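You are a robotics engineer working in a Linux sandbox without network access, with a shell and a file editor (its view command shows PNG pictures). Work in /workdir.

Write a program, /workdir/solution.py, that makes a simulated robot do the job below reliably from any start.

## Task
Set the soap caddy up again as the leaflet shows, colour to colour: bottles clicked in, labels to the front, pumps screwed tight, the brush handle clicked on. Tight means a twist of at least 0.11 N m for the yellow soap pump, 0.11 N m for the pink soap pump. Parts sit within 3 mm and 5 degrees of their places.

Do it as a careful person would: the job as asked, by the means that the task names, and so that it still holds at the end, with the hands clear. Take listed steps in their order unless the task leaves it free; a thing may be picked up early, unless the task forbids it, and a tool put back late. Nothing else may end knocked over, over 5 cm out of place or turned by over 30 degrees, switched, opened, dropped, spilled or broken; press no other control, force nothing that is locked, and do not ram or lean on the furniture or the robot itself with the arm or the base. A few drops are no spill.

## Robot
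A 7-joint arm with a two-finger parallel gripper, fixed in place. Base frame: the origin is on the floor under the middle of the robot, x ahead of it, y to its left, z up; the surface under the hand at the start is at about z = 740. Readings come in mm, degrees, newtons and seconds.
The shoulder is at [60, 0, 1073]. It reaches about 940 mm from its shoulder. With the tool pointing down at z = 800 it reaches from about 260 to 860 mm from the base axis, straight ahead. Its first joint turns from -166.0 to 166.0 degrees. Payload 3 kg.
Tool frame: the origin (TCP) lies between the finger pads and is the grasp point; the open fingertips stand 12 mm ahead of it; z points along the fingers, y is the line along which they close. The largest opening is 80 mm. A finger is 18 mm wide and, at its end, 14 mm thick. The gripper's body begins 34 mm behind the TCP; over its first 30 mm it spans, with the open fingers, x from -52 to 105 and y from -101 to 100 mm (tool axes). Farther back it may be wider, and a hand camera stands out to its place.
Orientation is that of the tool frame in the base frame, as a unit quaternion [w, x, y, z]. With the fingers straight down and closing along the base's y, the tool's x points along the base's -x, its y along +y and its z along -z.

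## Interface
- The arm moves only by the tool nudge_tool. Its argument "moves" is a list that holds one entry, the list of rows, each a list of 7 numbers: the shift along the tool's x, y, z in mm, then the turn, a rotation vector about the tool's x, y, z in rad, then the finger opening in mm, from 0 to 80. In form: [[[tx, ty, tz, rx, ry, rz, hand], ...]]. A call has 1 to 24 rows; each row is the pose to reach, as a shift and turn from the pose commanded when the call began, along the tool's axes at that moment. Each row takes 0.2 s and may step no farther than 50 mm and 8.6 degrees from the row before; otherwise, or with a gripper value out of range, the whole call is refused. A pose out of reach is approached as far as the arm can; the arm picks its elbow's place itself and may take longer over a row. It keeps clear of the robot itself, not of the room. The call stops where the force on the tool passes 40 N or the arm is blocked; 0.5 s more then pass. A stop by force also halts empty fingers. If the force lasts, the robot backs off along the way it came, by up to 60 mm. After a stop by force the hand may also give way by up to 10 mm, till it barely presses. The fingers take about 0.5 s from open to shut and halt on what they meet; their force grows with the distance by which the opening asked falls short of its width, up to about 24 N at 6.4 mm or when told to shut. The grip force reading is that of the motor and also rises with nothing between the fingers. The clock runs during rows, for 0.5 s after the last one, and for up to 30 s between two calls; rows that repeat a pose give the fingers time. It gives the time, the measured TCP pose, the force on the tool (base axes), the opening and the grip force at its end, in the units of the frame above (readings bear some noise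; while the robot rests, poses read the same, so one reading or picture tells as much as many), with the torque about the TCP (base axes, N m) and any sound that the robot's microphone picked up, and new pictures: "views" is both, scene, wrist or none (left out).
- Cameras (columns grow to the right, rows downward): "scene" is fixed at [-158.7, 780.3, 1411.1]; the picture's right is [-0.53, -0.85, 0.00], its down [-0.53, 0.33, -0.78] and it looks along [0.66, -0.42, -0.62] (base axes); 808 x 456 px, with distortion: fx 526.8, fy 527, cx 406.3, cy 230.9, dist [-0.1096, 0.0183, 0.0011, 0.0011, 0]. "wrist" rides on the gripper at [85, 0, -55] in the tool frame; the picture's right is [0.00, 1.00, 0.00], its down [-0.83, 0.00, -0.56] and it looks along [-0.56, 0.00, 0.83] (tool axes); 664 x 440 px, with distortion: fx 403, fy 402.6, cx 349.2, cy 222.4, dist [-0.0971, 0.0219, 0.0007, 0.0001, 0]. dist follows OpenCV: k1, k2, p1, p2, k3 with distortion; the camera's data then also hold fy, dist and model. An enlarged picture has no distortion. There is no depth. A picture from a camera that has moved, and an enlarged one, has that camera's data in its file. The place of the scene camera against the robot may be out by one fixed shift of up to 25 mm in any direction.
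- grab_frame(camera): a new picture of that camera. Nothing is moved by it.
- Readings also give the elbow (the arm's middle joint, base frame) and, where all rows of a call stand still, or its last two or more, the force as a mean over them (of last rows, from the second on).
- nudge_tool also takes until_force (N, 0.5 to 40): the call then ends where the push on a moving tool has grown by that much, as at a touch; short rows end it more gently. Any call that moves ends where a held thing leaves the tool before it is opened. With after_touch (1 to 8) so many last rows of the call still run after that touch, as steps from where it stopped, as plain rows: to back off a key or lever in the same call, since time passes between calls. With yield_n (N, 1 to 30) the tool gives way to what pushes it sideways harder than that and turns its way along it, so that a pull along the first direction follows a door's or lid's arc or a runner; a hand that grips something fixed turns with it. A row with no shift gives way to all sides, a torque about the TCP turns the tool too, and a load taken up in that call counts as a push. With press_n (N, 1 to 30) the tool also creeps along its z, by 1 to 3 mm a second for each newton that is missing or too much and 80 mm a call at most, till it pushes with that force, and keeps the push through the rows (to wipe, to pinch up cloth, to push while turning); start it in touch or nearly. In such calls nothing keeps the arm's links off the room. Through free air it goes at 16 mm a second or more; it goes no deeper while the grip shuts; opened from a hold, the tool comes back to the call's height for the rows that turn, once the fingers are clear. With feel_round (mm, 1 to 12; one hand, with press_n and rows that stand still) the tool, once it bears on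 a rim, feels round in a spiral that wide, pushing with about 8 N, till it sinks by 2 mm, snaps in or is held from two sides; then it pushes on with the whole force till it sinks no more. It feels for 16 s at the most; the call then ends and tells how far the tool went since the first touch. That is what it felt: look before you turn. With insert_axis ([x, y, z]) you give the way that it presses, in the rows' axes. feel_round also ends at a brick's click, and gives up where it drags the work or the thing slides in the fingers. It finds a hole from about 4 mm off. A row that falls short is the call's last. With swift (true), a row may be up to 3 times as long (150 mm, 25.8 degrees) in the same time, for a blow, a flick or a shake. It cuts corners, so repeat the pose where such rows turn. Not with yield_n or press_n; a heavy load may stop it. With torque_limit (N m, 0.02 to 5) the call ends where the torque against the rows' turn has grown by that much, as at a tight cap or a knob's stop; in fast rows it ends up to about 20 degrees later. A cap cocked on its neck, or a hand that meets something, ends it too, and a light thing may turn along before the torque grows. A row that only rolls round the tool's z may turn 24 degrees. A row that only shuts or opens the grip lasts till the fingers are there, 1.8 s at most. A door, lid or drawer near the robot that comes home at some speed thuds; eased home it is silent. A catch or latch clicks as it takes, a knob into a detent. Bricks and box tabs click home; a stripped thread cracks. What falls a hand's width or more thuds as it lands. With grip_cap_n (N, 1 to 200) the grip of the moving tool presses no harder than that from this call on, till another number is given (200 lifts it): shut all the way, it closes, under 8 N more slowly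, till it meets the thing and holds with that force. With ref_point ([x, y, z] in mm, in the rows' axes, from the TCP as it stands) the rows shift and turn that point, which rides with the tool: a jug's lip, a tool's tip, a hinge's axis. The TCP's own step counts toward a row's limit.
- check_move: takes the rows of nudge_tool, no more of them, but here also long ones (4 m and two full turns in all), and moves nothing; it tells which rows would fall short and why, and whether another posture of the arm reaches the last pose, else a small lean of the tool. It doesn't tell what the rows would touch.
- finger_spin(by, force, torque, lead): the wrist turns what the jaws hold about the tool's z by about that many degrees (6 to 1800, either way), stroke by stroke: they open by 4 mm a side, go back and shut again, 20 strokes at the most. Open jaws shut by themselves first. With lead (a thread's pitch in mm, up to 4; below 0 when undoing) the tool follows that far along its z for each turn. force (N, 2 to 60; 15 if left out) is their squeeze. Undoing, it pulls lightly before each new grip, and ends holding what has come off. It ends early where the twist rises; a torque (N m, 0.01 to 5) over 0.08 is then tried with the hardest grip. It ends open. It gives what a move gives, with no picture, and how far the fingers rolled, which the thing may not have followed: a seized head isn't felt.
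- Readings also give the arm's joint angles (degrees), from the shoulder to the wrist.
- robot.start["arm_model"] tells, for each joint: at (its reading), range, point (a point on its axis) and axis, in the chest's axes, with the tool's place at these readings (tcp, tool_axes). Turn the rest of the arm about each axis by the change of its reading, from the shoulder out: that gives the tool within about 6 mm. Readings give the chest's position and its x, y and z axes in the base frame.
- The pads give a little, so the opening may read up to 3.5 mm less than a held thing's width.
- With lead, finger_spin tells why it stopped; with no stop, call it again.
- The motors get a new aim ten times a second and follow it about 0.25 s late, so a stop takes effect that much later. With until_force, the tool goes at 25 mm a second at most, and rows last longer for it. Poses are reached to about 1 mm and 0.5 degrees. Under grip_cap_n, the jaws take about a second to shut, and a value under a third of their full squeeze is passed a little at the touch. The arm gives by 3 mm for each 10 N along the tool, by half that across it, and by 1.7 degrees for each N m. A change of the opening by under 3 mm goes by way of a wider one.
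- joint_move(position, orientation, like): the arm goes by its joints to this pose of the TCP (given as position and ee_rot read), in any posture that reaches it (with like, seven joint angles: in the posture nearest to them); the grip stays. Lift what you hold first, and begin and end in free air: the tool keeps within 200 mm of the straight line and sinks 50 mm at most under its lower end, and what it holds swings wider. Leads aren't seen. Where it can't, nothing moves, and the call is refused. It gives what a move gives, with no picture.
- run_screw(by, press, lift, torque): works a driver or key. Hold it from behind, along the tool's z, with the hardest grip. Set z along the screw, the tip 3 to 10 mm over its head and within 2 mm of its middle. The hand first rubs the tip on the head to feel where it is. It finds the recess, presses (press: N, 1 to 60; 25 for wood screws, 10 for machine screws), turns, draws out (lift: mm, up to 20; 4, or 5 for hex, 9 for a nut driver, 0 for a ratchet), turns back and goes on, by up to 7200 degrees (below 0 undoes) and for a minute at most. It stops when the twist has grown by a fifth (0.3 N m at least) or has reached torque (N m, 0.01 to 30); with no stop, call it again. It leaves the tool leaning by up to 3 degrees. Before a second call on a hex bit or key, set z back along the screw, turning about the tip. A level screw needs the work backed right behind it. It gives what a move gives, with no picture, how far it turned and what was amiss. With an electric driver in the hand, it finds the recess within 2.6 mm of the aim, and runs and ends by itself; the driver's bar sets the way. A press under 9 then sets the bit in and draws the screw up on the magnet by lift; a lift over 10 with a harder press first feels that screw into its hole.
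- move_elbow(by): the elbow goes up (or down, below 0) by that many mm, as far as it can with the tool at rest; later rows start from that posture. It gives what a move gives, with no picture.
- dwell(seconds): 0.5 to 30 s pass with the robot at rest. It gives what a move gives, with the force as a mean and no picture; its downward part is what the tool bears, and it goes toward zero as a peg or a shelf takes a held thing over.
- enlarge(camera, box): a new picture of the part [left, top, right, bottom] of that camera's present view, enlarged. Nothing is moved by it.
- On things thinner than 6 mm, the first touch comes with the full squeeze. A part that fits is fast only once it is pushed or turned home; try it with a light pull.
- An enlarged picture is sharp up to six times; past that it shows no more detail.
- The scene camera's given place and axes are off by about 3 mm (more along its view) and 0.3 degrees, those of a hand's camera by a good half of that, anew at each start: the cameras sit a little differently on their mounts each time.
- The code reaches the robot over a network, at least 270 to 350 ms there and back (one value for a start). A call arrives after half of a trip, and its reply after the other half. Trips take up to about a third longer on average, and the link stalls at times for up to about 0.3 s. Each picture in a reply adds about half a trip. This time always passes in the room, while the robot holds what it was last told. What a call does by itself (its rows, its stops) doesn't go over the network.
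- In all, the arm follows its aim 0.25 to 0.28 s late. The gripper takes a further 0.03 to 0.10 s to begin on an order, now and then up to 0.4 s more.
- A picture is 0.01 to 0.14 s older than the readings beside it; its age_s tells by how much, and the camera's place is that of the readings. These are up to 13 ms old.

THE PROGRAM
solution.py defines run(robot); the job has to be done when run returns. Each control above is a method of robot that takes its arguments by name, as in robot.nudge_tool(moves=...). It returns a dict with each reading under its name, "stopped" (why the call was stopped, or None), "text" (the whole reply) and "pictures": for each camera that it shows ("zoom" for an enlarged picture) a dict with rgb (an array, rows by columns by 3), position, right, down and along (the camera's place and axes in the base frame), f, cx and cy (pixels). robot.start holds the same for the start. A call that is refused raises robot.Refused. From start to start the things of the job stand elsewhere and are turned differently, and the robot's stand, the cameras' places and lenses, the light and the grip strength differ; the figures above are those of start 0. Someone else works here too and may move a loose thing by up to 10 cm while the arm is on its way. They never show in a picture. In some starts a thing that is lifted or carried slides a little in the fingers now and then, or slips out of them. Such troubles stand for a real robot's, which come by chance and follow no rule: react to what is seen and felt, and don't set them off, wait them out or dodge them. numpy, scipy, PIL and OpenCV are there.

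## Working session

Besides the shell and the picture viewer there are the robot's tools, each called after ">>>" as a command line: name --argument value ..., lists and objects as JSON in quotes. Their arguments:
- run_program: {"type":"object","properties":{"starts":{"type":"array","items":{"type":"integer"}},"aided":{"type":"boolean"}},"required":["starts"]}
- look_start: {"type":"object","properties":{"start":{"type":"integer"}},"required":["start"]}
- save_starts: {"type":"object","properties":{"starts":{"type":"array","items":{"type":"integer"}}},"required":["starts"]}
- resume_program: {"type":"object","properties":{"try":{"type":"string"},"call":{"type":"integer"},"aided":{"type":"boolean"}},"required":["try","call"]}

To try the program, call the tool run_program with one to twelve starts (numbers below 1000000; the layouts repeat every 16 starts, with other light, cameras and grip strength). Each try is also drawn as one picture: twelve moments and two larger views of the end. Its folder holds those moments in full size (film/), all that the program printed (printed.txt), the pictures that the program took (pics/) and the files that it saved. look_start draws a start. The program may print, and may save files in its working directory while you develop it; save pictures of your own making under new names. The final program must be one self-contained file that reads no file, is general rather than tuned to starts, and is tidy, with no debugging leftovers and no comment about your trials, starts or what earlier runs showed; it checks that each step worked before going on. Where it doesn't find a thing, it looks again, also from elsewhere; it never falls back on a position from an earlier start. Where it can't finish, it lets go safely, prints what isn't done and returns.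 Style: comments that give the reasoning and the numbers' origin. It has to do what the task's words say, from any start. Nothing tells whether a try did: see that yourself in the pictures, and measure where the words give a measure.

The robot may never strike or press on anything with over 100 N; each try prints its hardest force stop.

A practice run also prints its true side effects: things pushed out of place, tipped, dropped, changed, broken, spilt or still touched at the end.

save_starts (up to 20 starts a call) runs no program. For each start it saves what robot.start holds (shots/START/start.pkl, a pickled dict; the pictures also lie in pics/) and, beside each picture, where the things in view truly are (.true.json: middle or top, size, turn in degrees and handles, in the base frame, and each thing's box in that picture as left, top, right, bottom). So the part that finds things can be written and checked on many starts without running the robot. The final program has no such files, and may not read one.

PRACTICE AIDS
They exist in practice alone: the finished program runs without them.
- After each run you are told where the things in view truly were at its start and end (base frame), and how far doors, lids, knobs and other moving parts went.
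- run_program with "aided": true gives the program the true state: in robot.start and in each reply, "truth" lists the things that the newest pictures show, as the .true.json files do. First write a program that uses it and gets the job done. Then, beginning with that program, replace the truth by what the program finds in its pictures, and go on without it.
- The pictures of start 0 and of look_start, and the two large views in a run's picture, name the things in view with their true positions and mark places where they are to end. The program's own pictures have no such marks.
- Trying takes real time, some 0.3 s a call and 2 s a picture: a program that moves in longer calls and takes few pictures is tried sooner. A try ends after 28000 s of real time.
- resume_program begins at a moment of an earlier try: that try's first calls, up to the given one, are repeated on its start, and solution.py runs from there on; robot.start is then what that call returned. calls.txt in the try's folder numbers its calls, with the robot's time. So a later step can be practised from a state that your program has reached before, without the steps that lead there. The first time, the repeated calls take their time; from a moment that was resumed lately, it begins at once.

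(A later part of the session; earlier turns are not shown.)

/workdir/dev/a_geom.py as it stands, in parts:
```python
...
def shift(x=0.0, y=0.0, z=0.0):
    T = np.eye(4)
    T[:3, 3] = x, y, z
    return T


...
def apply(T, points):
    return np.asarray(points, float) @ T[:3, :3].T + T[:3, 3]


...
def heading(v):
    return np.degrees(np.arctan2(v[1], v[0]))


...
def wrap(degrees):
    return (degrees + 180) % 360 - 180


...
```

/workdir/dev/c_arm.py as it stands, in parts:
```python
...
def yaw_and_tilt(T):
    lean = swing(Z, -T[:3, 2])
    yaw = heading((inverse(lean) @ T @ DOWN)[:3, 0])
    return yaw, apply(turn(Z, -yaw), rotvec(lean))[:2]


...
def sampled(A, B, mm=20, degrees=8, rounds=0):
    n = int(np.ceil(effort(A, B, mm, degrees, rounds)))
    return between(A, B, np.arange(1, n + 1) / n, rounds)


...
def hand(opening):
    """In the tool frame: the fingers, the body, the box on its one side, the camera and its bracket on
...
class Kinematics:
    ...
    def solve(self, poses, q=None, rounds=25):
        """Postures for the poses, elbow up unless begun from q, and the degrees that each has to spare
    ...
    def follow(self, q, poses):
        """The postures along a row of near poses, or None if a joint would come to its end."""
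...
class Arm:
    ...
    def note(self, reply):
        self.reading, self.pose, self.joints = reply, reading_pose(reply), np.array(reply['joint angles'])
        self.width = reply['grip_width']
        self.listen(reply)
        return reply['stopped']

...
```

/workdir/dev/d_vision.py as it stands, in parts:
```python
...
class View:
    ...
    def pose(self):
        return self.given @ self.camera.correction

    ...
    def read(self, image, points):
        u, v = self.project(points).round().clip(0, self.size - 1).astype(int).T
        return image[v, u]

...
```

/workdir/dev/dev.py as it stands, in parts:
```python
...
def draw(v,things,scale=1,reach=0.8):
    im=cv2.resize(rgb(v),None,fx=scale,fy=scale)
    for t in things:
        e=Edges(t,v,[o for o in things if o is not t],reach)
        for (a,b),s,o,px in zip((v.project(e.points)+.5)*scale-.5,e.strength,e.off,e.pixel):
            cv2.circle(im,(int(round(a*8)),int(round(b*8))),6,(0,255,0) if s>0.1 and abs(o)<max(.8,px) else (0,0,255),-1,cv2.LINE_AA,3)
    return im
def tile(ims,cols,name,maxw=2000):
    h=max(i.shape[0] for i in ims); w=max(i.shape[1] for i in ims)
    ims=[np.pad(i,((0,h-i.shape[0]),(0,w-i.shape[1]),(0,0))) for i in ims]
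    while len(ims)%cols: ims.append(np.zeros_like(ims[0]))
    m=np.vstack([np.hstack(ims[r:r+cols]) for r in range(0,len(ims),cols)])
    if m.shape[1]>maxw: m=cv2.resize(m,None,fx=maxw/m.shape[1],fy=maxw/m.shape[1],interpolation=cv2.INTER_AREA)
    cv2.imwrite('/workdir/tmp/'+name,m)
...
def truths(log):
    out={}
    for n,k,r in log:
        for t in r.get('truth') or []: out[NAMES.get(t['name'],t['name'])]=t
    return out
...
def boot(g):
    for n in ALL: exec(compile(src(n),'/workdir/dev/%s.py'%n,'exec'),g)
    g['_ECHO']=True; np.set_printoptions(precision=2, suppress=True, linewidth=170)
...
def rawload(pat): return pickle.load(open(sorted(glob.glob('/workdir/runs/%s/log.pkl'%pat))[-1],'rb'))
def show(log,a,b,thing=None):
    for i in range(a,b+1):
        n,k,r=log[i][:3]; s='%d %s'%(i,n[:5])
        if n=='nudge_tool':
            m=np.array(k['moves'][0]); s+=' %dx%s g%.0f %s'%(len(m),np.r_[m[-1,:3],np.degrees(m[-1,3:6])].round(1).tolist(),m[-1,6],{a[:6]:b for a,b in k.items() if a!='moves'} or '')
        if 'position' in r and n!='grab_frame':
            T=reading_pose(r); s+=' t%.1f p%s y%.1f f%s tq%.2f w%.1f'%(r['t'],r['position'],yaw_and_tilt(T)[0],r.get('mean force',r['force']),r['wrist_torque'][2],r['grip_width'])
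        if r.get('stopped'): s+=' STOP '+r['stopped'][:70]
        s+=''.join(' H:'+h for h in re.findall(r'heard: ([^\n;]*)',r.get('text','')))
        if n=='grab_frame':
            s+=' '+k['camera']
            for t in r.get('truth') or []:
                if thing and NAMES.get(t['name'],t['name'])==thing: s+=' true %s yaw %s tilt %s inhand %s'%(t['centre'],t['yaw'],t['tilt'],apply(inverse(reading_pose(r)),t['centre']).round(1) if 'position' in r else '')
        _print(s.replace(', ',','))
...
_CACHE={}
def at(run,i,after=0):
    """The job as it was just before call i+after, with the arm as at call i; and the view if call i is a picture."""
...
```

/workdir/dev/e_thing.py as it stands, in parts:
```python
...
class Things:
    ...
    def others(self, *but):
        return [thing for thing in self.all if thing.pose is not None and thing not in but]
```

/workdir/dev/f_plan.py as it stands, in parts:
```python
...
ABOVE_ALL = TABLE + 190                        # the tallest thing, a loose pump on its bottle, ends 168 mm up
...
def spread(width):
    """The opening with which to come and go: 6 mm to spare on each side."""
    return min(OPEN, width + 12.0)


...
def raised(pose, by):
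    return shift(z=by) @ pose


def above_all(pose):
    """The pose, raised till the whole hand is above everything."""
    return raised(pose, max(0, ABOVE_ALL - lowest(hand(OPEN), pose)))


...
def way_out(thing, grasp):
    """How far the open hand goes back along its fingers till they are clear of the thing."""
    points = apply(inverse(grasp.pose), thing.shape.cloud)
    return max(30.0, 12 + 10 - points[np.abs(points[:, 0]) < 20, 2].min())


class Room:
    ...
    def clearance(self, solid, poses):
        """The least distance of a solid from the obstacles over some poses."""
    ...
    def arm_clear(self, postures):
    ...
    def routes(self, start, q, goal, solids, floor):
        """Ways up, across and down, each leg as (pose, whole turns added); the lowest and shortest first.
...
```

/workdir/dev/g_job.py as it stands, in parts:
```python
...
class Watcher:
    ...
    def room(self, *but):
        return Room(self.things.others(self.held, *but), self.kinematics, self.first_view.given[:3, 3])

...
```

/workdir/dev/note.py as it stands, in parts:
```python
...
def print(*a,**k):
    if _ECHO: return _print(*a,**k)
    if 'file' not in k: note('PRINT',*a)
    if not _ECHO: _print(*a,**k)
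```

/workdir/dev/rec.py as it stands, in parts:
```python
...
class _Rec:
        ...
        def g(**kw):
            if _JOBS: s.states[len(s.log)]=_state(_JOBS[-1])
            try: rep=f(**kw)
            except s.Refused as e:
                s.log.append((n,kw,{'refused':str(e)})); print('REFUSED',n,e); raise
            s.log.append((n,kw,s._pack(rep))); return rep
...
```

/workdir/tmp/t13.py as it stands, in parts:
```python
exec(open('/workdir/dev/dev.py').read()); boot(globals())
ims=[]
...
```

```bash
cd /workdir; export OMP_NUM_THREADS=1 OPENBLAS_NUM_THREADS=1; grep -n "head" runs/031_start1/notes.txt | cut -c1-140 | head -30; grep "side" runs/031_start4/notes.txt;  cat > tmp/t11.py <<'E'
exec(open('/workdir/dev/dev.py').read()); boot(globals())
for run,a,b in (('031_start1',88,99),('031_start4',898,912)):
    log=rawload(run)
    for i in range(a,b+1):
        n,k,r=log[i]; _print(i,n,np.round(r['joint angles']).astype(int).tolist() if 'position' in r else r.get('text','')[:250].replace('\n',' '),np.round(r['position']) if 'position' in r else '')
E
python tmp/t11.py | cut -c1-290
```

```text
20:[92] way brush head inf
21:[92] plan brush head 2.58 tilt [0.0, 0.0] [-0.0, -0.0, 36.0]
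22:[95] PRINT brush head in place: there is no clear way for the hand
23:[96] done brush head in place False
24:[96] plan brush head 2.58 tilt [0.0, 0.0] [-0.0, -0.0, 36.0]
25:[99] PRINT brush head in place: there is no clear way for the hand
26:[100] done brush head in place False
27:[100] plan brush head 2.58 tilt [0.0, 0.0] [0.0, 0.0, 36.0]
28:[109] PRINT brush head in place: moved: brush head
29:[112] done brush head in place False
30:[121] done brush head found True
31:[121] way brush head inf
32:[121] plan brush head 2.59 tilt [0.0, 0.0] [-0.0, 0.0, 36.0]
33:[134] in hand brush head 0.77 [-0.02, 0.57, -1.0, -0.15, 0.12, 0.0]
34:[139] in hand brush head 0.90 [0.48, 0.25, 0.49, 0.01, -0.55, -0.0]
36:[142] seat brush head high 0.20 [-0.54, 0.02] [-0.6, 0.7, 3.3] []
37:[142] seat brush head high 0.20 [-0.54, 0.02] [-0.6, 0.7, 3.3] []
38:[145] done brush head in place True
291:[834] track brush head [-0.82, -0.81] 0.08
306:[851] way brush head inf
307:[851] inspect brush head [2.1, 0.64] 0.85
343:[945] way brush head inf
344:[945] inspect brush head [3.92, 1.25] 0.87
348:[945] PRINT brush head in place: there is no way to take the brush head
349:[946] done brush head in place False
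350:[946] PRINT brush head in place: there is no way to take the brush head
351:[947] done brush head in place False
352:[947] PRINT brush head in place: there is no way to take the brush head
353:[948] done brush head in place False
354:[948] PRINT brush head in place: there is no way to take the brush head
[898] side 5.85 [0.0, -38.0] [0.0, 16.01, 98.49]
[902] side 5.85 [0.0, -38.0] [0.0, 16.01, 98.49]
[906] side 5.89 [0.0, 38.0] [0.0, 16.01, 98.49]
[910] side 6.00 [0.0, -38.0] [16.01, -0.0, 88.49]
[923] side 4.17 [0.0, 38.0] [0.0, 16.01, 98.49]
88 nudge_tool [50, 26, -6, 123, 3, 32, -97] [473. 392. 828.]
89 nudge_tool [49, 28, -5, 123, 4, 30, -97] [473. 392. 815.]
90 nudge_tool [49, 28, -5, 123, 4, 30, -97] [473. 392. 812.]
91 nudge_tool [49, 24, -5, 123, 3, 32, -97] [473. 391. 840.]
92 grab_frame taken 
93 nudge_tool [48, 13, -5, 122, 1, 45, -95] [473. 390. 940.]
94 nudge_tool [47, 2, -4, 111, 0, 66, -95] [ 473.  391. 1099.]
95 joint_move [46, 1, -2, 113, 0, 66, -138] [ 456.  395. 1100.]
96 nudge_tool [46, 1, -2, 113, 0, 66, -138] [ 456.  395. 1100.]
97 nudge_tool [46, 1, -2, 113, 0, 66, -138] [ 456.  395. 1100.]
98 nudge_tool [46, 1, -2, 113, 0, 66, -138] [ 456.  395. 1100.]
99 joint_move [46, 1, -2, 113, 0, 66, -138] [ 456.  395. 1100.]
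898 grab_frame taken 
899 nudge_tool [68, 9, -27, 120, 5, 52, -171] [480. 381. 992.]
900 nudge_tool [67, 2, -25, 112, 1, 66, -168] [ 480.  381. 1100.]
901 joint_move [72, 1, -19, 113, 0, 66, -120] [ 397.  447. 1100.]
902 nudge_tool [72, 1, -19, 113, 0, 66, -120] [ 397.  447. 1100.]
903 nudge_tool [72, 1, -19, 113, 0, 66, -120] [ 397.  447. 1100.]
904 nudge_tool [72, 1, -19, 113, 0, 66, -120] [ 397.  447. 1100.]
905 joint_move [72, 1, -19, 113, 0, 66, -120] [ 397.  447. 1100.]
906 nudge_tool [72, 1, -19, 113, 0, 66, -120] [ 397.  447. 1100.]
907 nudge_tool [72, 1, -19, 113, 0, 66, -120] [ 397.  447. 1100.]
908 nudge_tool [72, 1, -19, 113, 0, 66, -120] [ 397.  447. 1100.]
909 joint_move [67, 1, -14, 113, 0, 66, 60] [ 397.  447. 1100.]
910 nudge_tool [67, 1, -14, 113, 0, 66, 60] [ 397.  447. 1100.]
911 check_move every row is in reach 
912 nudge_tool [55, 9, -2, 113, 39, 30, -60] [ 460.  547. 1099.]
```

```bash
cd /workdir; export OMP_NUM_THREADS=1 OPENBLAS_NUM_THREADS=1; cat > tmp/t11.py <<'E'
exec(open('/workdir/dev/dev.py').read()); boot(globals())
for run,i in (('031_start1',95),('031_start4',901)):
    J,_=at(run,i); th=J.sought; g=J.grasp; goal=above_all(th.pose@g.pose@shift(z=-way_out(th,g))); room=J.room()
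    (q,),sp=J.kinematics.solve([goal]); print(run,th.name,goal[:3,3],yaw_and_tilt(goal),q,sp,'arm clear',room.arm_clear([q]),'hand',room.clearance(hand(80.),[goal]), 'at grasp', room.clearance(hand(spread(g.width)),[th.pose@g.pose]))
    print(J.kinematics.follow(J.arm.joints,sampled(J.arm.pose,goal)) is not None,[room.clearance(hand(80.),[raised(goal,h)]) for h in (0,25,50,100)], len(list(itertools.islice(room.routes(J.arm.pose,J.arm.joints,goal,[(hand(80.),np.eye(4))],ABOVE_ALL),3))))
    print([room.clearance(hand(spread(g.width)),[raised(goal,-h)]) for h in (0,25,50,100)])
print(J.kinematics.limits)
E
python tmp/t11.py | cut -c1-290; grep "inspect" runs/031_start1/notes.txt | cut -c1-100; grep "inspect" runs/031_start11/notes.txt | cut -c1-100
```

```text
031_start1 brush head [541.63 479.45 942.  ] (np.float64(-177.2641045005798), array([0., 0.])) [  44.86   30.34    0.     95.03    0.01   54.61 -137.9 ] [61.03] arm clear True hand 0.13049316 at grasp 6.026703
True [np.float32(0.13049316), np.float32(8.411865), np.float32(21.411865), 25.0] 0
[np.float32(0.13049316), np.float32(0.13049316), np.float32(7.2371826), np.float32(20.76062)]
031_start4 yellow bottle [499.27 581.43 962.71] (np.float64(172.57445378064793), array([ 0.  , -0.66])) [  41.97   68.64    7.26   34.     24.09  107.26 -123.95] [-1.] arm clear True hand 25.0 at grasp 5.999939
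False [25.0, 25.0, 25.0, 25.0] 0
[25.0, 25.0, np.float32(21.550903), np.float32(8.763916)]
[[-164.  -99. -164.    6. -164.  -33. -209.]
 [ 164.   99.  164.  174.  164.  179.  119.]]
[851] inspect yellow bottle [4.29, 1.36] 0.86
[851] inspect pink bottle [0.26, 1.72] 0.87
[851] inspect sponge [0.89, 0.63] 0.93
[851] inspect yellow pump [13.65, 94.53] 0.83
[851] inspect pink pump [0.86, 3.68] 0.77
[851] inspect brush handle [0.67, 0.6] 0.85
[851] inspect brush head [2.1, 0.64] 0.85
[851] inspect rack [1.12, 0.41] 0.74
[945] inspect yellow bottle [1.1, 1.75] 0.94
[945] inspect pink bottle [0.85, 1.96] 0.89
[945] inspect sponge [0.77, 0.07] 0.92
[945] inspect yellow pump [0.43, 1.91] 0.88
[945] inspect pink pump [0.39, 2.53] 0.85
[945] inspect brush handle [0.81, 0.49] 0.87
[945] inspect brush head [3.92, 1.25] 0.87
[945] inspect rack [0.8, 0.34] 0.69
[558] inspect yellow bottle [0.74, 2.04] 0.94
[558] inspect pink bottle [0.47, 1.83] 0.91
[558] inspect sponge [1.81, 0.54] 0.91
[558] inspect yellow pump [0.57, 1.63] 0.87
[558] inspect pink pump [0.22, 0.74] 0.85
[558] inspect brush handle [2.01, 0.43] 0.86
[558] inspect brush head [1.8, 0.99] 0.92
[558] inspect rack [0.95, 1.19] 0.88
```

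```bash
cd /workdir; export OMP_NUM_THREADS=1 OPENBLAS_NUM_THREADS=1; cat > tmp/drift.py <<'E'
exec(open('/workdir/dev/dev.py').read()); boot(globals())
run=sys.argv[1]; J,_=at(run,30); log,states,_=_CACHE[run]
for name in sys.argv[2:]:
    th=J.by[name]; last=None; out=[]
    for i in sorted(states):
        if i<38: continue
        p=states[i]['things'][name][0]; tr=truths([log[i-1]])
        if p is None or states[i]['held']==name or name not in tr: continue
        m=apply(p,[0,-10,-11] if 'pump' in name else th.shape.middle); e=np.r_[m-tr[name]['centre'],wrap(heading(p[:3,0])-tr[name]['yaw'])*(len(th.same)==1)]
        if last is None or np.abs(e-last).max()>1.5: out.append('%d:%s'%(i,','.join('%.0f'%x for x in e))); last=e
    _print(name,' '.join(out))
E
python tmp/drift.py 031_start1 leaflet caddy 'yellow bottle' 'pink bottle' 'brush head' 'yellow pump'; cat > tmp/t11.py <<'E'
exec(open('/workdir/dev/dev.py').read()); boot(globals())
ims=[]
J,_=at('031_start1',30); ii=[i for i in range(800,950) if J.log[i][0]=='grab_frame' and J.log[i][1]['camera']=='wrist']; print(ii)
for i in [j for j in ii if 838<j<852][-3:]+[j for j in ii if 930<j<946][-3:]:
    J,v=at('031_start1',i,(852 if i<900 else 946)-i); ims.append(draw(v,J.things.others()))
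tile(ims,3,'t.png')
E
python tmp/t11.py
```

```text
leaflet 38:-12,13,-1,180
caddy 38:-0,0,1,-0 868:-2,2,1,1 946:-0,1,1,-1
yellow bottle 38:-0,1,0,0 228:-0,1,-0,3 237:-1,0,-0,1 275:1,2,-1,2 277:1,2,-1,0 289:-0,1,-1,-4 293:0,0,-1,-1 351:-2,-0,0,-1 360:-1,-0,0,1 374:0,1,0,-0 403:1,1,0,2 796:2,4,0,3 802:-1,1,0,1 835:-2,-1,0,1 852:-1,-0,-4,1 859:0,1,-3,0 873:-2,2,0,1 946:0,2,-0,1
pink bottle 38:-1,1,0,0 454:-0,-1,-0,0 474:-0,1,-0,-1 496:0,2,-0,1 527:1,1,-0,-4 531:-0,1,-1,-1 599:-1,0,-0,2 609:0,-0,-0,-1 631:-0,2,-1,0 633:-0,0,-1,1 640:-0,0,-1,3 661:1,1,-1,-2 672:-1,1,-1,-2 675:-0,1,-1,-0 734:-0,1,-1,2 757:-0,0,-1,0 868:-2,2,0,-0 912:0,1,0,-0
brush head 38:-0,0,1,-0 109:37,-55,1,-0 115:0,1,0,-0 348:-1,-0,0,-0 868:-3,2,-1,-0 946:-2,1,-2,-0
yellow pump 38:1,3,-0,16 194:0,2,-0,6 199:0,2,-0,9 205:-0,0,0,-1 228:17,6,2,-122 229:-0,1,-0,-1 232:-0,1,1,1 241:-0,1,-0,-1 247:0,-0,-2,-2 250:0,1,-1,0 257:-14,12,0,121 258:0,1,-1,1 261:0,1,-1,-1 268:8,0,-1,47 269:0,1,-1,-1 272:0,1,-1,1 289:-1,2,-2,-5 290:-0,0,-1,1 293:0,0,-1,-1 299:1,0,-1,-7 300:-1,1,-1,-1 309:-1,0,-1,-5 310:-0,0,-1,-0 319:1,0,-1,-7 320:-0,0,-1,-1 330:-1,0,-1,-6 331:-0,-1,-1,0 341:0,1,-0,-1 360:17,2,2,-121 361:0,0,-1,-1 364:1,1,0,-3 374:-0,1,-0,-0 391:-12,12,1,111 392:1,1,-0,0 402:7,0,1,37 403:0,1,0,-1 406:0,1,0,1 409:0,1,0,3 413:-0,1,0,1 802:-2,0,0,-5 852:13,1,1,95 862:13,-1,-79,95 863:13,-0,-159,95 866:13,-0,-162,95 867:13,-0,-162,93 868:11,2,-162,93 869:13,0,-163,93 870:13,1,-89,93 871:13,1,-15,93 872:11,1,1,93 897:-1,1,-1,-0 905:-0,1,0,1
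[801, 805, 808, 815, 820, 823, 827, 834, 840, 844, 848, 851, 855, 858, 863, 867, 874, 879, 882, 891, 896, 900, 904, 908, 911, 920, 925, 929, 933, 937, 941, 945]
```

View /workdir/tmp/t.png

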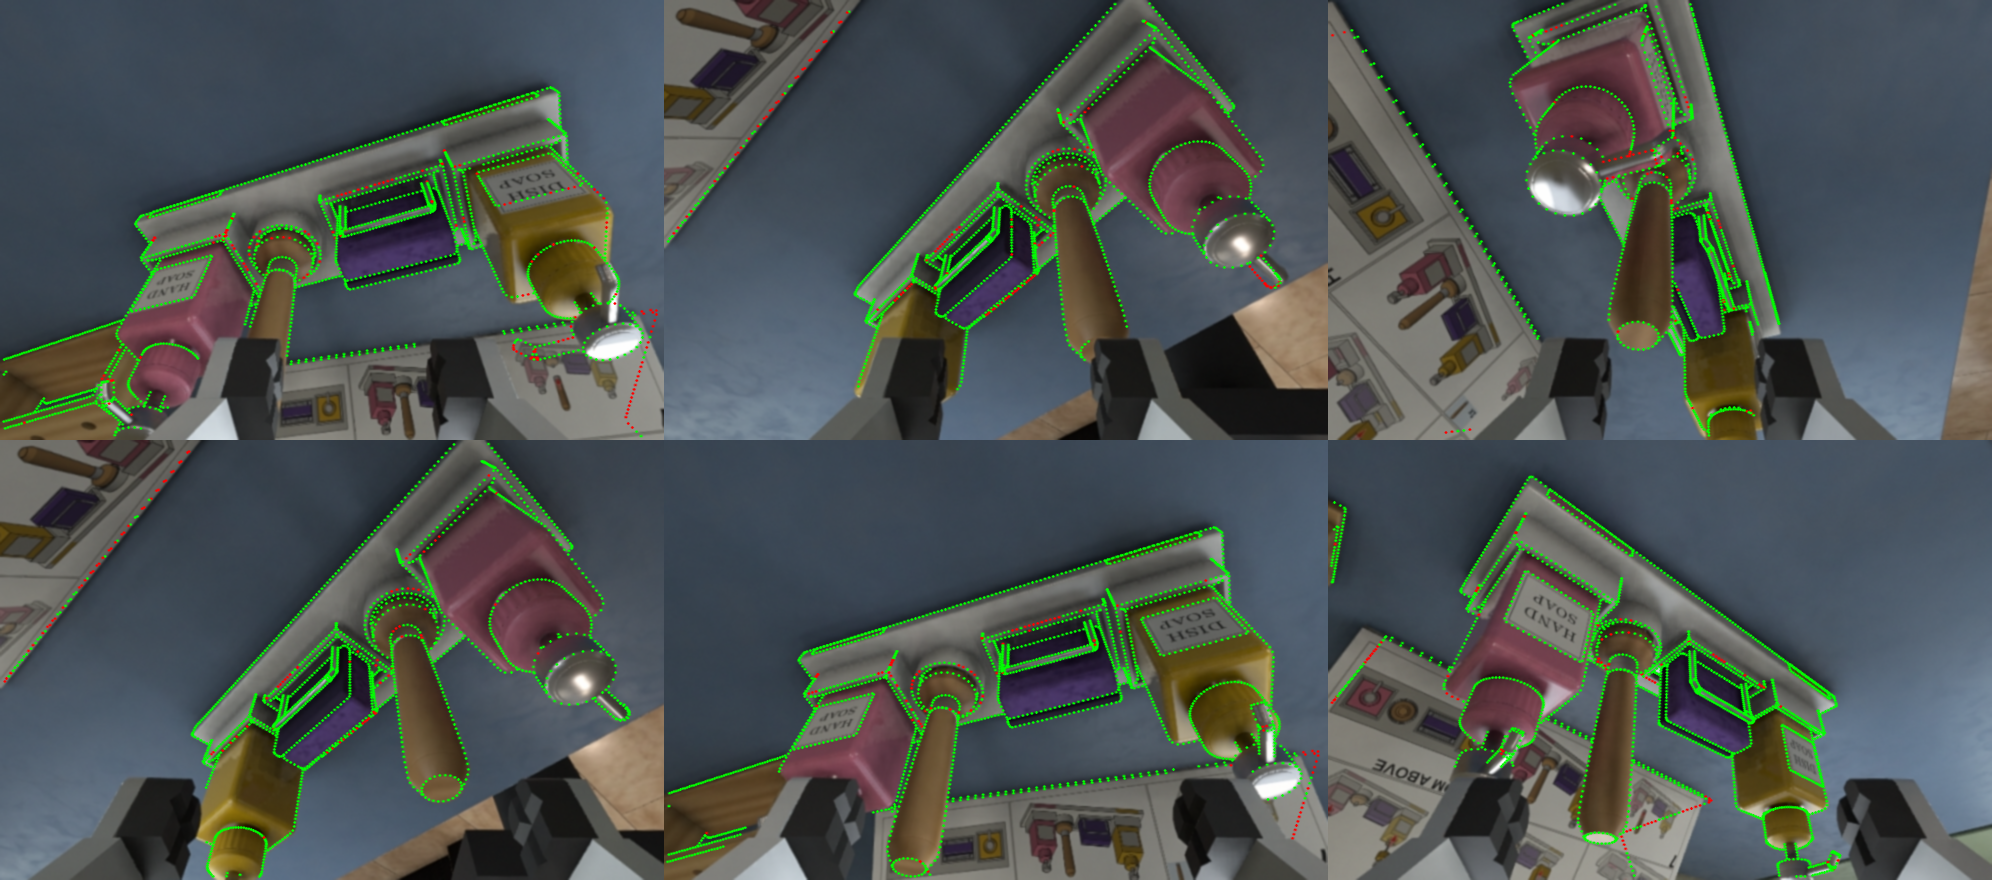

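```bash
cd /workdir; wc -l dev/*.py; cat dev/a_geom.py dev/b_things.py
```

```text
   224 dev/a_geom.py
    82 dev/b_things.py
   256 dev/c_arm.py
   353 dev/d_vision.py
    88 dev/dev.py
    81 dev/devfit.py
    12 dev/devjob.py
    27 dev/e1.py
    11 dev/e10.py
    24 dev/e11.py
     8 dev/e12.py
    28 dev/e13.py
    13 dev/e14.py
    25 dev/e15.py
    14 dev/e16.py
    22 dev/e2.py
    33 dev/e3.py
    27 dev/e4.py
    26 dev/e5.py
    27 dev/e6.py
    10 dev/e7.py
     8 dev/e8.py
    20 dev/e9.py
   103 dev/e_thing.py
     9 dev/ed.py
     7 dev/f1.py
    13 dev/f2.py
     8 dev/f3.py
    19 dev/f4.py
    16 dev/f5.py
   160 dev/f_plan.py
   296 dev/g_job.py
   496 dev/h_work.py
    63 dev/lib0.py
    17 dev/lib1.py
    11 dev/note.py
    18 dev/ortho.py
    31 dev/rec.py
    23 dev/replay.py
    15 dev/s1.py
    30 dev/shapes_dev.py
    12 dev/x1.py
    15 dev/x2.py
    14 dev/x3.py
  2795 total
import collections
import functools
import heapq
import itertools
import re

import cv2
import numpy as np
from scipy.spatial import ConvexHull
from scipy.spatial.transform import Rotation

# ---------------------------------------------------------------------------
# Poses: 4 x 4 matrices, in mm and degrees
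# ---------------------------------------------------------------------------

X, Y, Z = np.eye(3)
TABLE = 740.0


def shift(x=0.0, y=0.0, z=0.0):
    T = np.eye(4)
    T[:3, 3] = x, y, z
    return T


def turn(axis, degrees):
    return twisted(np.r_[0, 0, 0, unit(axis) * np.radians(degrees)])


def unit(v):
    v = np.asarray(v, float)
    return v / np.maximum(np.linalg.norm(v, axis=-1, keepdims=True), 1e-9)


def inverse(T):
    return np.linalg.inv(T)


def apply(T, points):
    return np.asarray(points, float) @ T[:3, :3].T + T[:3, 3]


def rotvec(T):
    return Rotation.from_matrix(T[..., :3, :3]).as_rotvec()


def twisted(twist):
    """The pose made of a shift and a rotation vector (rad); many at once if given in rows."""
    twist = np.asarray(twist, float)
    rows = twist.reshape(-1, 6)
    T = np.tile(np.eye(4), (len(rows), 1, 1))
    T[:, :3, :3], T[:, :3, 3] = Rotation.from_rotvec(rows[:, 3:]).as_matrix(), rows[:, :3]
    return T.reshape(twist.shape[:-1] + (4, 4))


def gap(A, B):
    """How far two poses are apart: mm and degrees."""
    return np.linalg.norm(A[:3, 3] - B[:3, 3]), np.degrees(np.linalg.norm(rotvec(inverse(A) @ B)))


def twist_of(T):
    return np.concatenate([T[..., :3, 3], rotvec(T)], axis=-1)


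def heading(v):
    return np.degrees(np.arctan2(v[1], v[0]))


def angle(u, v):
    return np.degrees(np.arccos(np.clip(unit(u) @ unit(v), -1, 1)))


def wrap(degrees):
    return (degrees + 180) % 360 - 180


def about(point, T):
    """The turn T, made about a point."""
    return shift(*point) @ T @ shift(*-np.asarray(point, float))


def swing(u, v):
    """The smallest turn that takes direction u into v."""
    axis = np.cross(u, v)
    if np.linalg.norm(axis) < 1e-9:
        axis = np.cross(u, [0.6, 0.64, 0.48])
    return turn(axis, angle(u, v))


# ---------------------------------------------------------------------------
# Shapes: unions of convex pieces, used both for seeing and for keeping clear
# ---------------------------------------------------------------------------

def block(xs, ys, zs, rounding=0.0):
    corners = np.array(list(itertools.product(xs, ys, zs)), float)
    if not rounding:
        return corners
    outward = np.sign(corners - corners.mean(0))
    octant = unit([p for p in itertools.product(range(4), repeat=3) if sum(p) == 3])
    return np.vstack([c + rounding * s * (octant - 1) for c, s in zip(corners, outward)])


def lathe(*profile, sides=24, at=(0, 0)):
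    """A round piece from (radius, height) pairs."""
    a = np.arange(sides) * 2 * np.pi / sides
    return np.vstack([np.c_[at[0] + r * np.cos(a), at[1] + r * np.sin(a), np.full(sides, z)] for r, z in profile])


def rod(a, b, radius):
    a, b = np.asarray(a, float), np.asarray(b, float)
    return apply(shift(*a) @ swing(Z, unit(b - a)), lathe((radius, 0), (radius, np.linalg.norm(b - a)), sides=12))


def wall(outline, section):
    """The mitred pieces of a closed wall; the section holds (outward offset, height) pairs."""
    outline = np.asarray(outline, float)
    along = unit(np.roll(outline, -1, 0) - outline)
    out = np.c_[along[:, 1], -along[:, 0]]
    before = np.roll(out, 1, 0)
    mitre = (out + before) / (1 + (out * before).sum(1, keepdims=True))
    ribs = [np.array([[*(p + d * m), z] for d, z in section]) for p, m in zip(outline, mitre)]
    return [np.vstack([ribs[i - 1], ribs[i]]) for i in range(len(ribs))]


def oblong(x, half_x, half_y):
    return [(x - half_x, -half_y), (x + half_x, -half_y), (x + half_x, half_y), (x - half_x, half_y)]


class Solid:
    """A union of convex pieces, each given by its corner points and kept as the planes of its faces."""

    def __init__(self, pieces):
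        self.hulls = [ConvexHull(corners) for corners in pieces]
        planes = [h.equations[np.unique(h.equations.round(3), axis=0, return_index=True)[1]] for h in self.hulls]
        self.planes = np.vstack(planes).astype(np.float32)
        self.first = np.cumsum([0] + [len(p) for p in planes[:-1]])
        self.corners = np.vstack(pieces)
        self.middle = (self.corners.min(0) + self.corners.max(0)) / 2
        self.radius = np.linalg.norm(self.corners - self.middle, axis=1).max()

    def heights(self, points):
        return points.astype(np.float32) @ self.planes[:, :3].T + self.planes[:, 3]

    def distance(self, points):
        """Signed distance of points (shape's frame) from the skin; somewhat too small off corners."""
        return np.concatenate([np.maximum.reduceat(self.heights(points[i:i + 4000]), self.first, axis=1).min(1)
                               for i in range(0, len(points), 4000)] or [np.zeros(0)])

    def hides(self, points, eye, grow=-0.15):
        """Whether the shape, grown by so many mm, stands between each point and the eye."""
        hidden = np.zeros(len(points), bool)
        rays = unit(points - eye)
        near = np.linalg.norm(np.cross(rays, self.middle - eye), axis=1) < self.radius + grow + 1
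        if near.any():
            a, b = self.heights(points[near]) - grow, self.heights(eye[None]) - grow
            with np.errstate(divide='ignore', invalid='ignore'):
                cut = a / (a - b)
            enter = np.maximum.reduceat(np.where(a > 0, np.where(b > 0, 2, cut), 0), self.first, axis=1)
            leave = np.minimum.reduceat(np.where((b > 0) & (a <= 0), cut, 1), self.first, axis=1)
            hidden[near] = (enter < leave).any(1)
        return hidden


class Shape(Solid):
    """A solid made of (corner points, colour) pairs, with points along its edges and over its skin."""

    def __init__(self, pieces, spacing=3.0):
        super().__init__([corners for corners, _ in pieces])
        self.colours = np.array([colour for _, colour in pieces])
        skin = np.vstack([self._skin(hull, spacing * 1.3, k) for k, hull in enumerate(self.hulls)])
        skin = skin[self.distance(skin[:, :3] + 0.2 * skin[:, 3:6]) > 0]
        self.skin, self.skin_normal, self.skin_colour = skin[:, :3], skin[:, 3:6], self.colours[skin[:, 6].astype(int)]
        edges = np.vstack([self._edges(hull, spacing, k) for k, hull in enumerate(self.hulls)])
        p, n0, n1 = edges[:, :3], edges[:, 6:9], edges[:, 9:12]

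        def in_other(points, depth=0.0):
            inside = np.maximum.reduceat(self.heights(points), self.first, axis=1) < -depth
            inside[np.arange(len(points)), edges[:, 13].astype(int)] = False
            return inside.any(1)

        # Where another piece buries the edge, or carries one of its faces on, there is no edge to see.
        keep = ~in_other(p, 0.1)
        for n, other in ((n0, n1), (n1, n0)):
            past = p + 0.3 * unit(other - n * (n * other).sum(1)[:, None])
            keep &= ~in_other(past - 0.1 * n) | in_other(past + 0.1 * n)
        edges = edges[keep]
        self.edge, self.edge_along, self.edge_n0, self.edge_n1 = (edges[:, i:i + 3] for i in (0, 3, 6, 9))
        self.edge_length = edges[:, 12]
        self.edge_sharp = (self.edge_n0 * self.edge_n1).sum(1) < np.cos(np.radians(52))
        self.cloud = np.vstack([self.skin, self.edge[self.edge_sharp]])

    @staticmethod
    def _edges(hull, spacing, k):
        rows = []
        normals = hull.equations[:, :3]
        for i, (face, neighbours) in enumerate(zip(hull.simplices, hull.neighbors)):
            for corner, j in enumerate(neighbours):
                if j > i and normals[i] @ normals[j] < 0.9995:
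                    a, b = hull.points[face[corner - 1]], hull.points[face[corner - 2]]
                    length = np.linalg.norm(b - a)
                    n = max(1, round(length / spacing))
                    rest = np.r_[(b - a) / length, normals[i], normals[j], length / n, k]
                    rows.append(np.c_[a + (np.arange(n)[:, None] + 0.5) / n * (b - a), np.tile(rest, (n, 1))])
        return np.vstack(rows)

    @staticmethod
    def _skin(hull, spacing, k):
        """Evenly scattered points (an additive low-discrepancy sequence) with their normals."""
        a, b, c = hull.points[hull.simplices].transpose(1, 0, 2)
        area = np.cumsum(np.linalg.norm(np.cross(b - a, c - a), axis=1) / 2)
        n = max(12, int(area[-1] / spacing ** 2))
        face = np.searchsorted(area, (np.arange(n) + 0.5) / n * area[-1])
        u, v = (np.arange(n)[:, None] * [0.754878, 0.569840] % 1).T[:, :, None]
        u = np.sqrt(u)
        return np.c_[a[face] + u * (b - a)[face] + u * v * (c - b)[face], hull.equations[face, :3], np.full(n, k)]

    def outline(self, eye):
        """The edge points seen from the eye: their indices, and which of them are on a silhouette."""
        to_eye = unit(eye - self.edge)
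        f0, f1 = (self.edge_n0 * to_eye).sum(1), (self.edge_n1 * to_eye).sum(1)
        rim = (f0 > 0) != (f1 > 0)
        seen = np.flatnonzero(rim | (self.edge_sharp & (f0 > 0)))
        seen = seen[~self.hides(self.edge[seen] + 0.4 * to_eye[seen], eye)]
        return seen, rim[seen]


# ---------------------------------------------------------------------------
# The things, as measured in pictures. Each has its origin in the middle of its
# foot and z up; its front (colour strips, label, spout, purple side) is at -y.
# ---------------------------------------------------------------------------

GREY, WOOD, BRISTLE, YELLOW, PINK, PURPLE, DARK, BLUE, UNKNOWN = range(9)
FLOOR = 14.0                                   # the caddy's floor, on which all parts stand
SOCKET = {YELLOW: -113.0, PINK: 113.0}         # places along the caddy
TRAY, CUP = -31.0, 50.0
RACK_PLATE = 4.0
SHELF = 82.0                                   # the drying stand's top, on which the collars rest
STAND_HOLES = (-55.0, 0.0, 55.0)
LEVELS = TABLE + np.array([0, FLOOR, FLOOR + RACK_PLATE])
COLLAR_LOOSE, COLLAR_TIGHT = 106.0, 98.0       # a pump's collar over its bottle's foot
STUD_SEAT = 36.0                               # the handle's foot over the brush head's


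def painted(colour, *pieces):
    return [(piece, colour) for piece in pieces]


def caddy_pieces():
    def rim(outline, thickness, top, chamfer):
        return wall(outline, [(0, FLOOR - 1), (thickness, FLOOR - 1), (thickness, top), (chamfer, top),
                              (0, top - chamfer)])

    pieces = painted(GREY, block((-155, 155), (-50, 50), (2, FLOOR), 1.8), *rim(oblong(TRAY, 39, 23), 5, 22, 2),
                     *rim(lathe((22.2, 0), at=(CUP, 0))[:, :2], 4, 34, 2))
    for colour, x in SOCKET.items():
        pieces += painted(GREY, *rim(oblong(x, 28, 28), 6, 40, 3.3))
        pieces += painted(colour, block((x - 22, x + 22), (-22, 22), (FLOOR - 1, FLOOR + 0.3)),
                          block((x - 30, x + 30), (-50.3, -49), (4, 12)))
    return pieces


def stand_pieces():
    return painted(WOOD, block((-85, 85), (-35, 35), (0, 7.5), 1.5), block((-85, 85), (-25, 25), (74.3, SHELF)),
                   block((-85, -77.2), (-25, 25), (7, 75)), block((77.2, 85), (-25, 25), (7, 75)))


def leaflet_pieces():
    return painted(GREY, apply(turn(X, -29.5), block((-211, 211), (0, 3), (0, 304))),
                   block((-211, 211), (0, 190), (0, 3)))


def rack_pieces():
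    pieces = [block((-37.5, 37.5), (-21.8, 21.8), (0, 3.6), 1)]
    for side in (-1, 1):
        pieces.append(rod((-28.5, side * 20.5, 43.5), (28.5, side * 20.5, 43.5), 2))
        for end in (-1, 1):
            knee = (end * 30, side * 17, 33.6)
            pieces += [rod((end * 30, side * 17, 3), knee, 2), rod(knee, (end * 28.5, side * 20.5, 43.5), 2)]
    return painted(GREY, *pieces)


def sponge_pieces():
    return [(block((-37, 37), (-13.5, 6.6), (0, 56), 3.5), PURPLE), (block((-37, 37), (6.6, 13.7), (0, 56), 2.4), DARK)]


def head_pieces():
    return [(lathe((20.7, 0), (17.4, 20)), BRISTLE), (lathe((21, 20), (21, 30.4), (8, 36), sides=32), WOOD),
            (lathe((4.5, 35), (4.5, 45.5), (3, 47), sides=16), GREY)]


def bottle_pieces(colour):
    return painted(colour, block((-27, 27), (-27, 27), (0, 93.4), 5), lathe((15, 93), (12.3, 99)),
                   lathe((12.3, 94), (12.3, 112))) + [(block((-22, 22), (-27.3, -26), (36, 76)), GREY)]


def pump_pieces(colour):
    """The origin is at the collar's lower rim."""
    return [(lathe((17, 0), (17, 17.9), (13.5, 20.8), sides=32), colour)] + painted(
        GREY, lathe((4, 20), (4, 36), sides=16), lathe((11.4, 35), (11.4, 46), (6.9, 47.8)),
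        rod((0, -8, 42.6), (0, -29.3, 42.6), 2.6), rod((0, -29.3, 42.6), (0, -35.1, 36.1), 2.6),
        lathe((2.9, -70), (2.9, 1), sides=12))


def handle_pieces():
    return [(lathe((9.7, 0), (9.7, 13.5)), GREY),
            (lathe((10.1, 13.5), (11.5, 50), (12.6, 100), (12.2, 108.6), (7.8, 116)), WOOD)]
```

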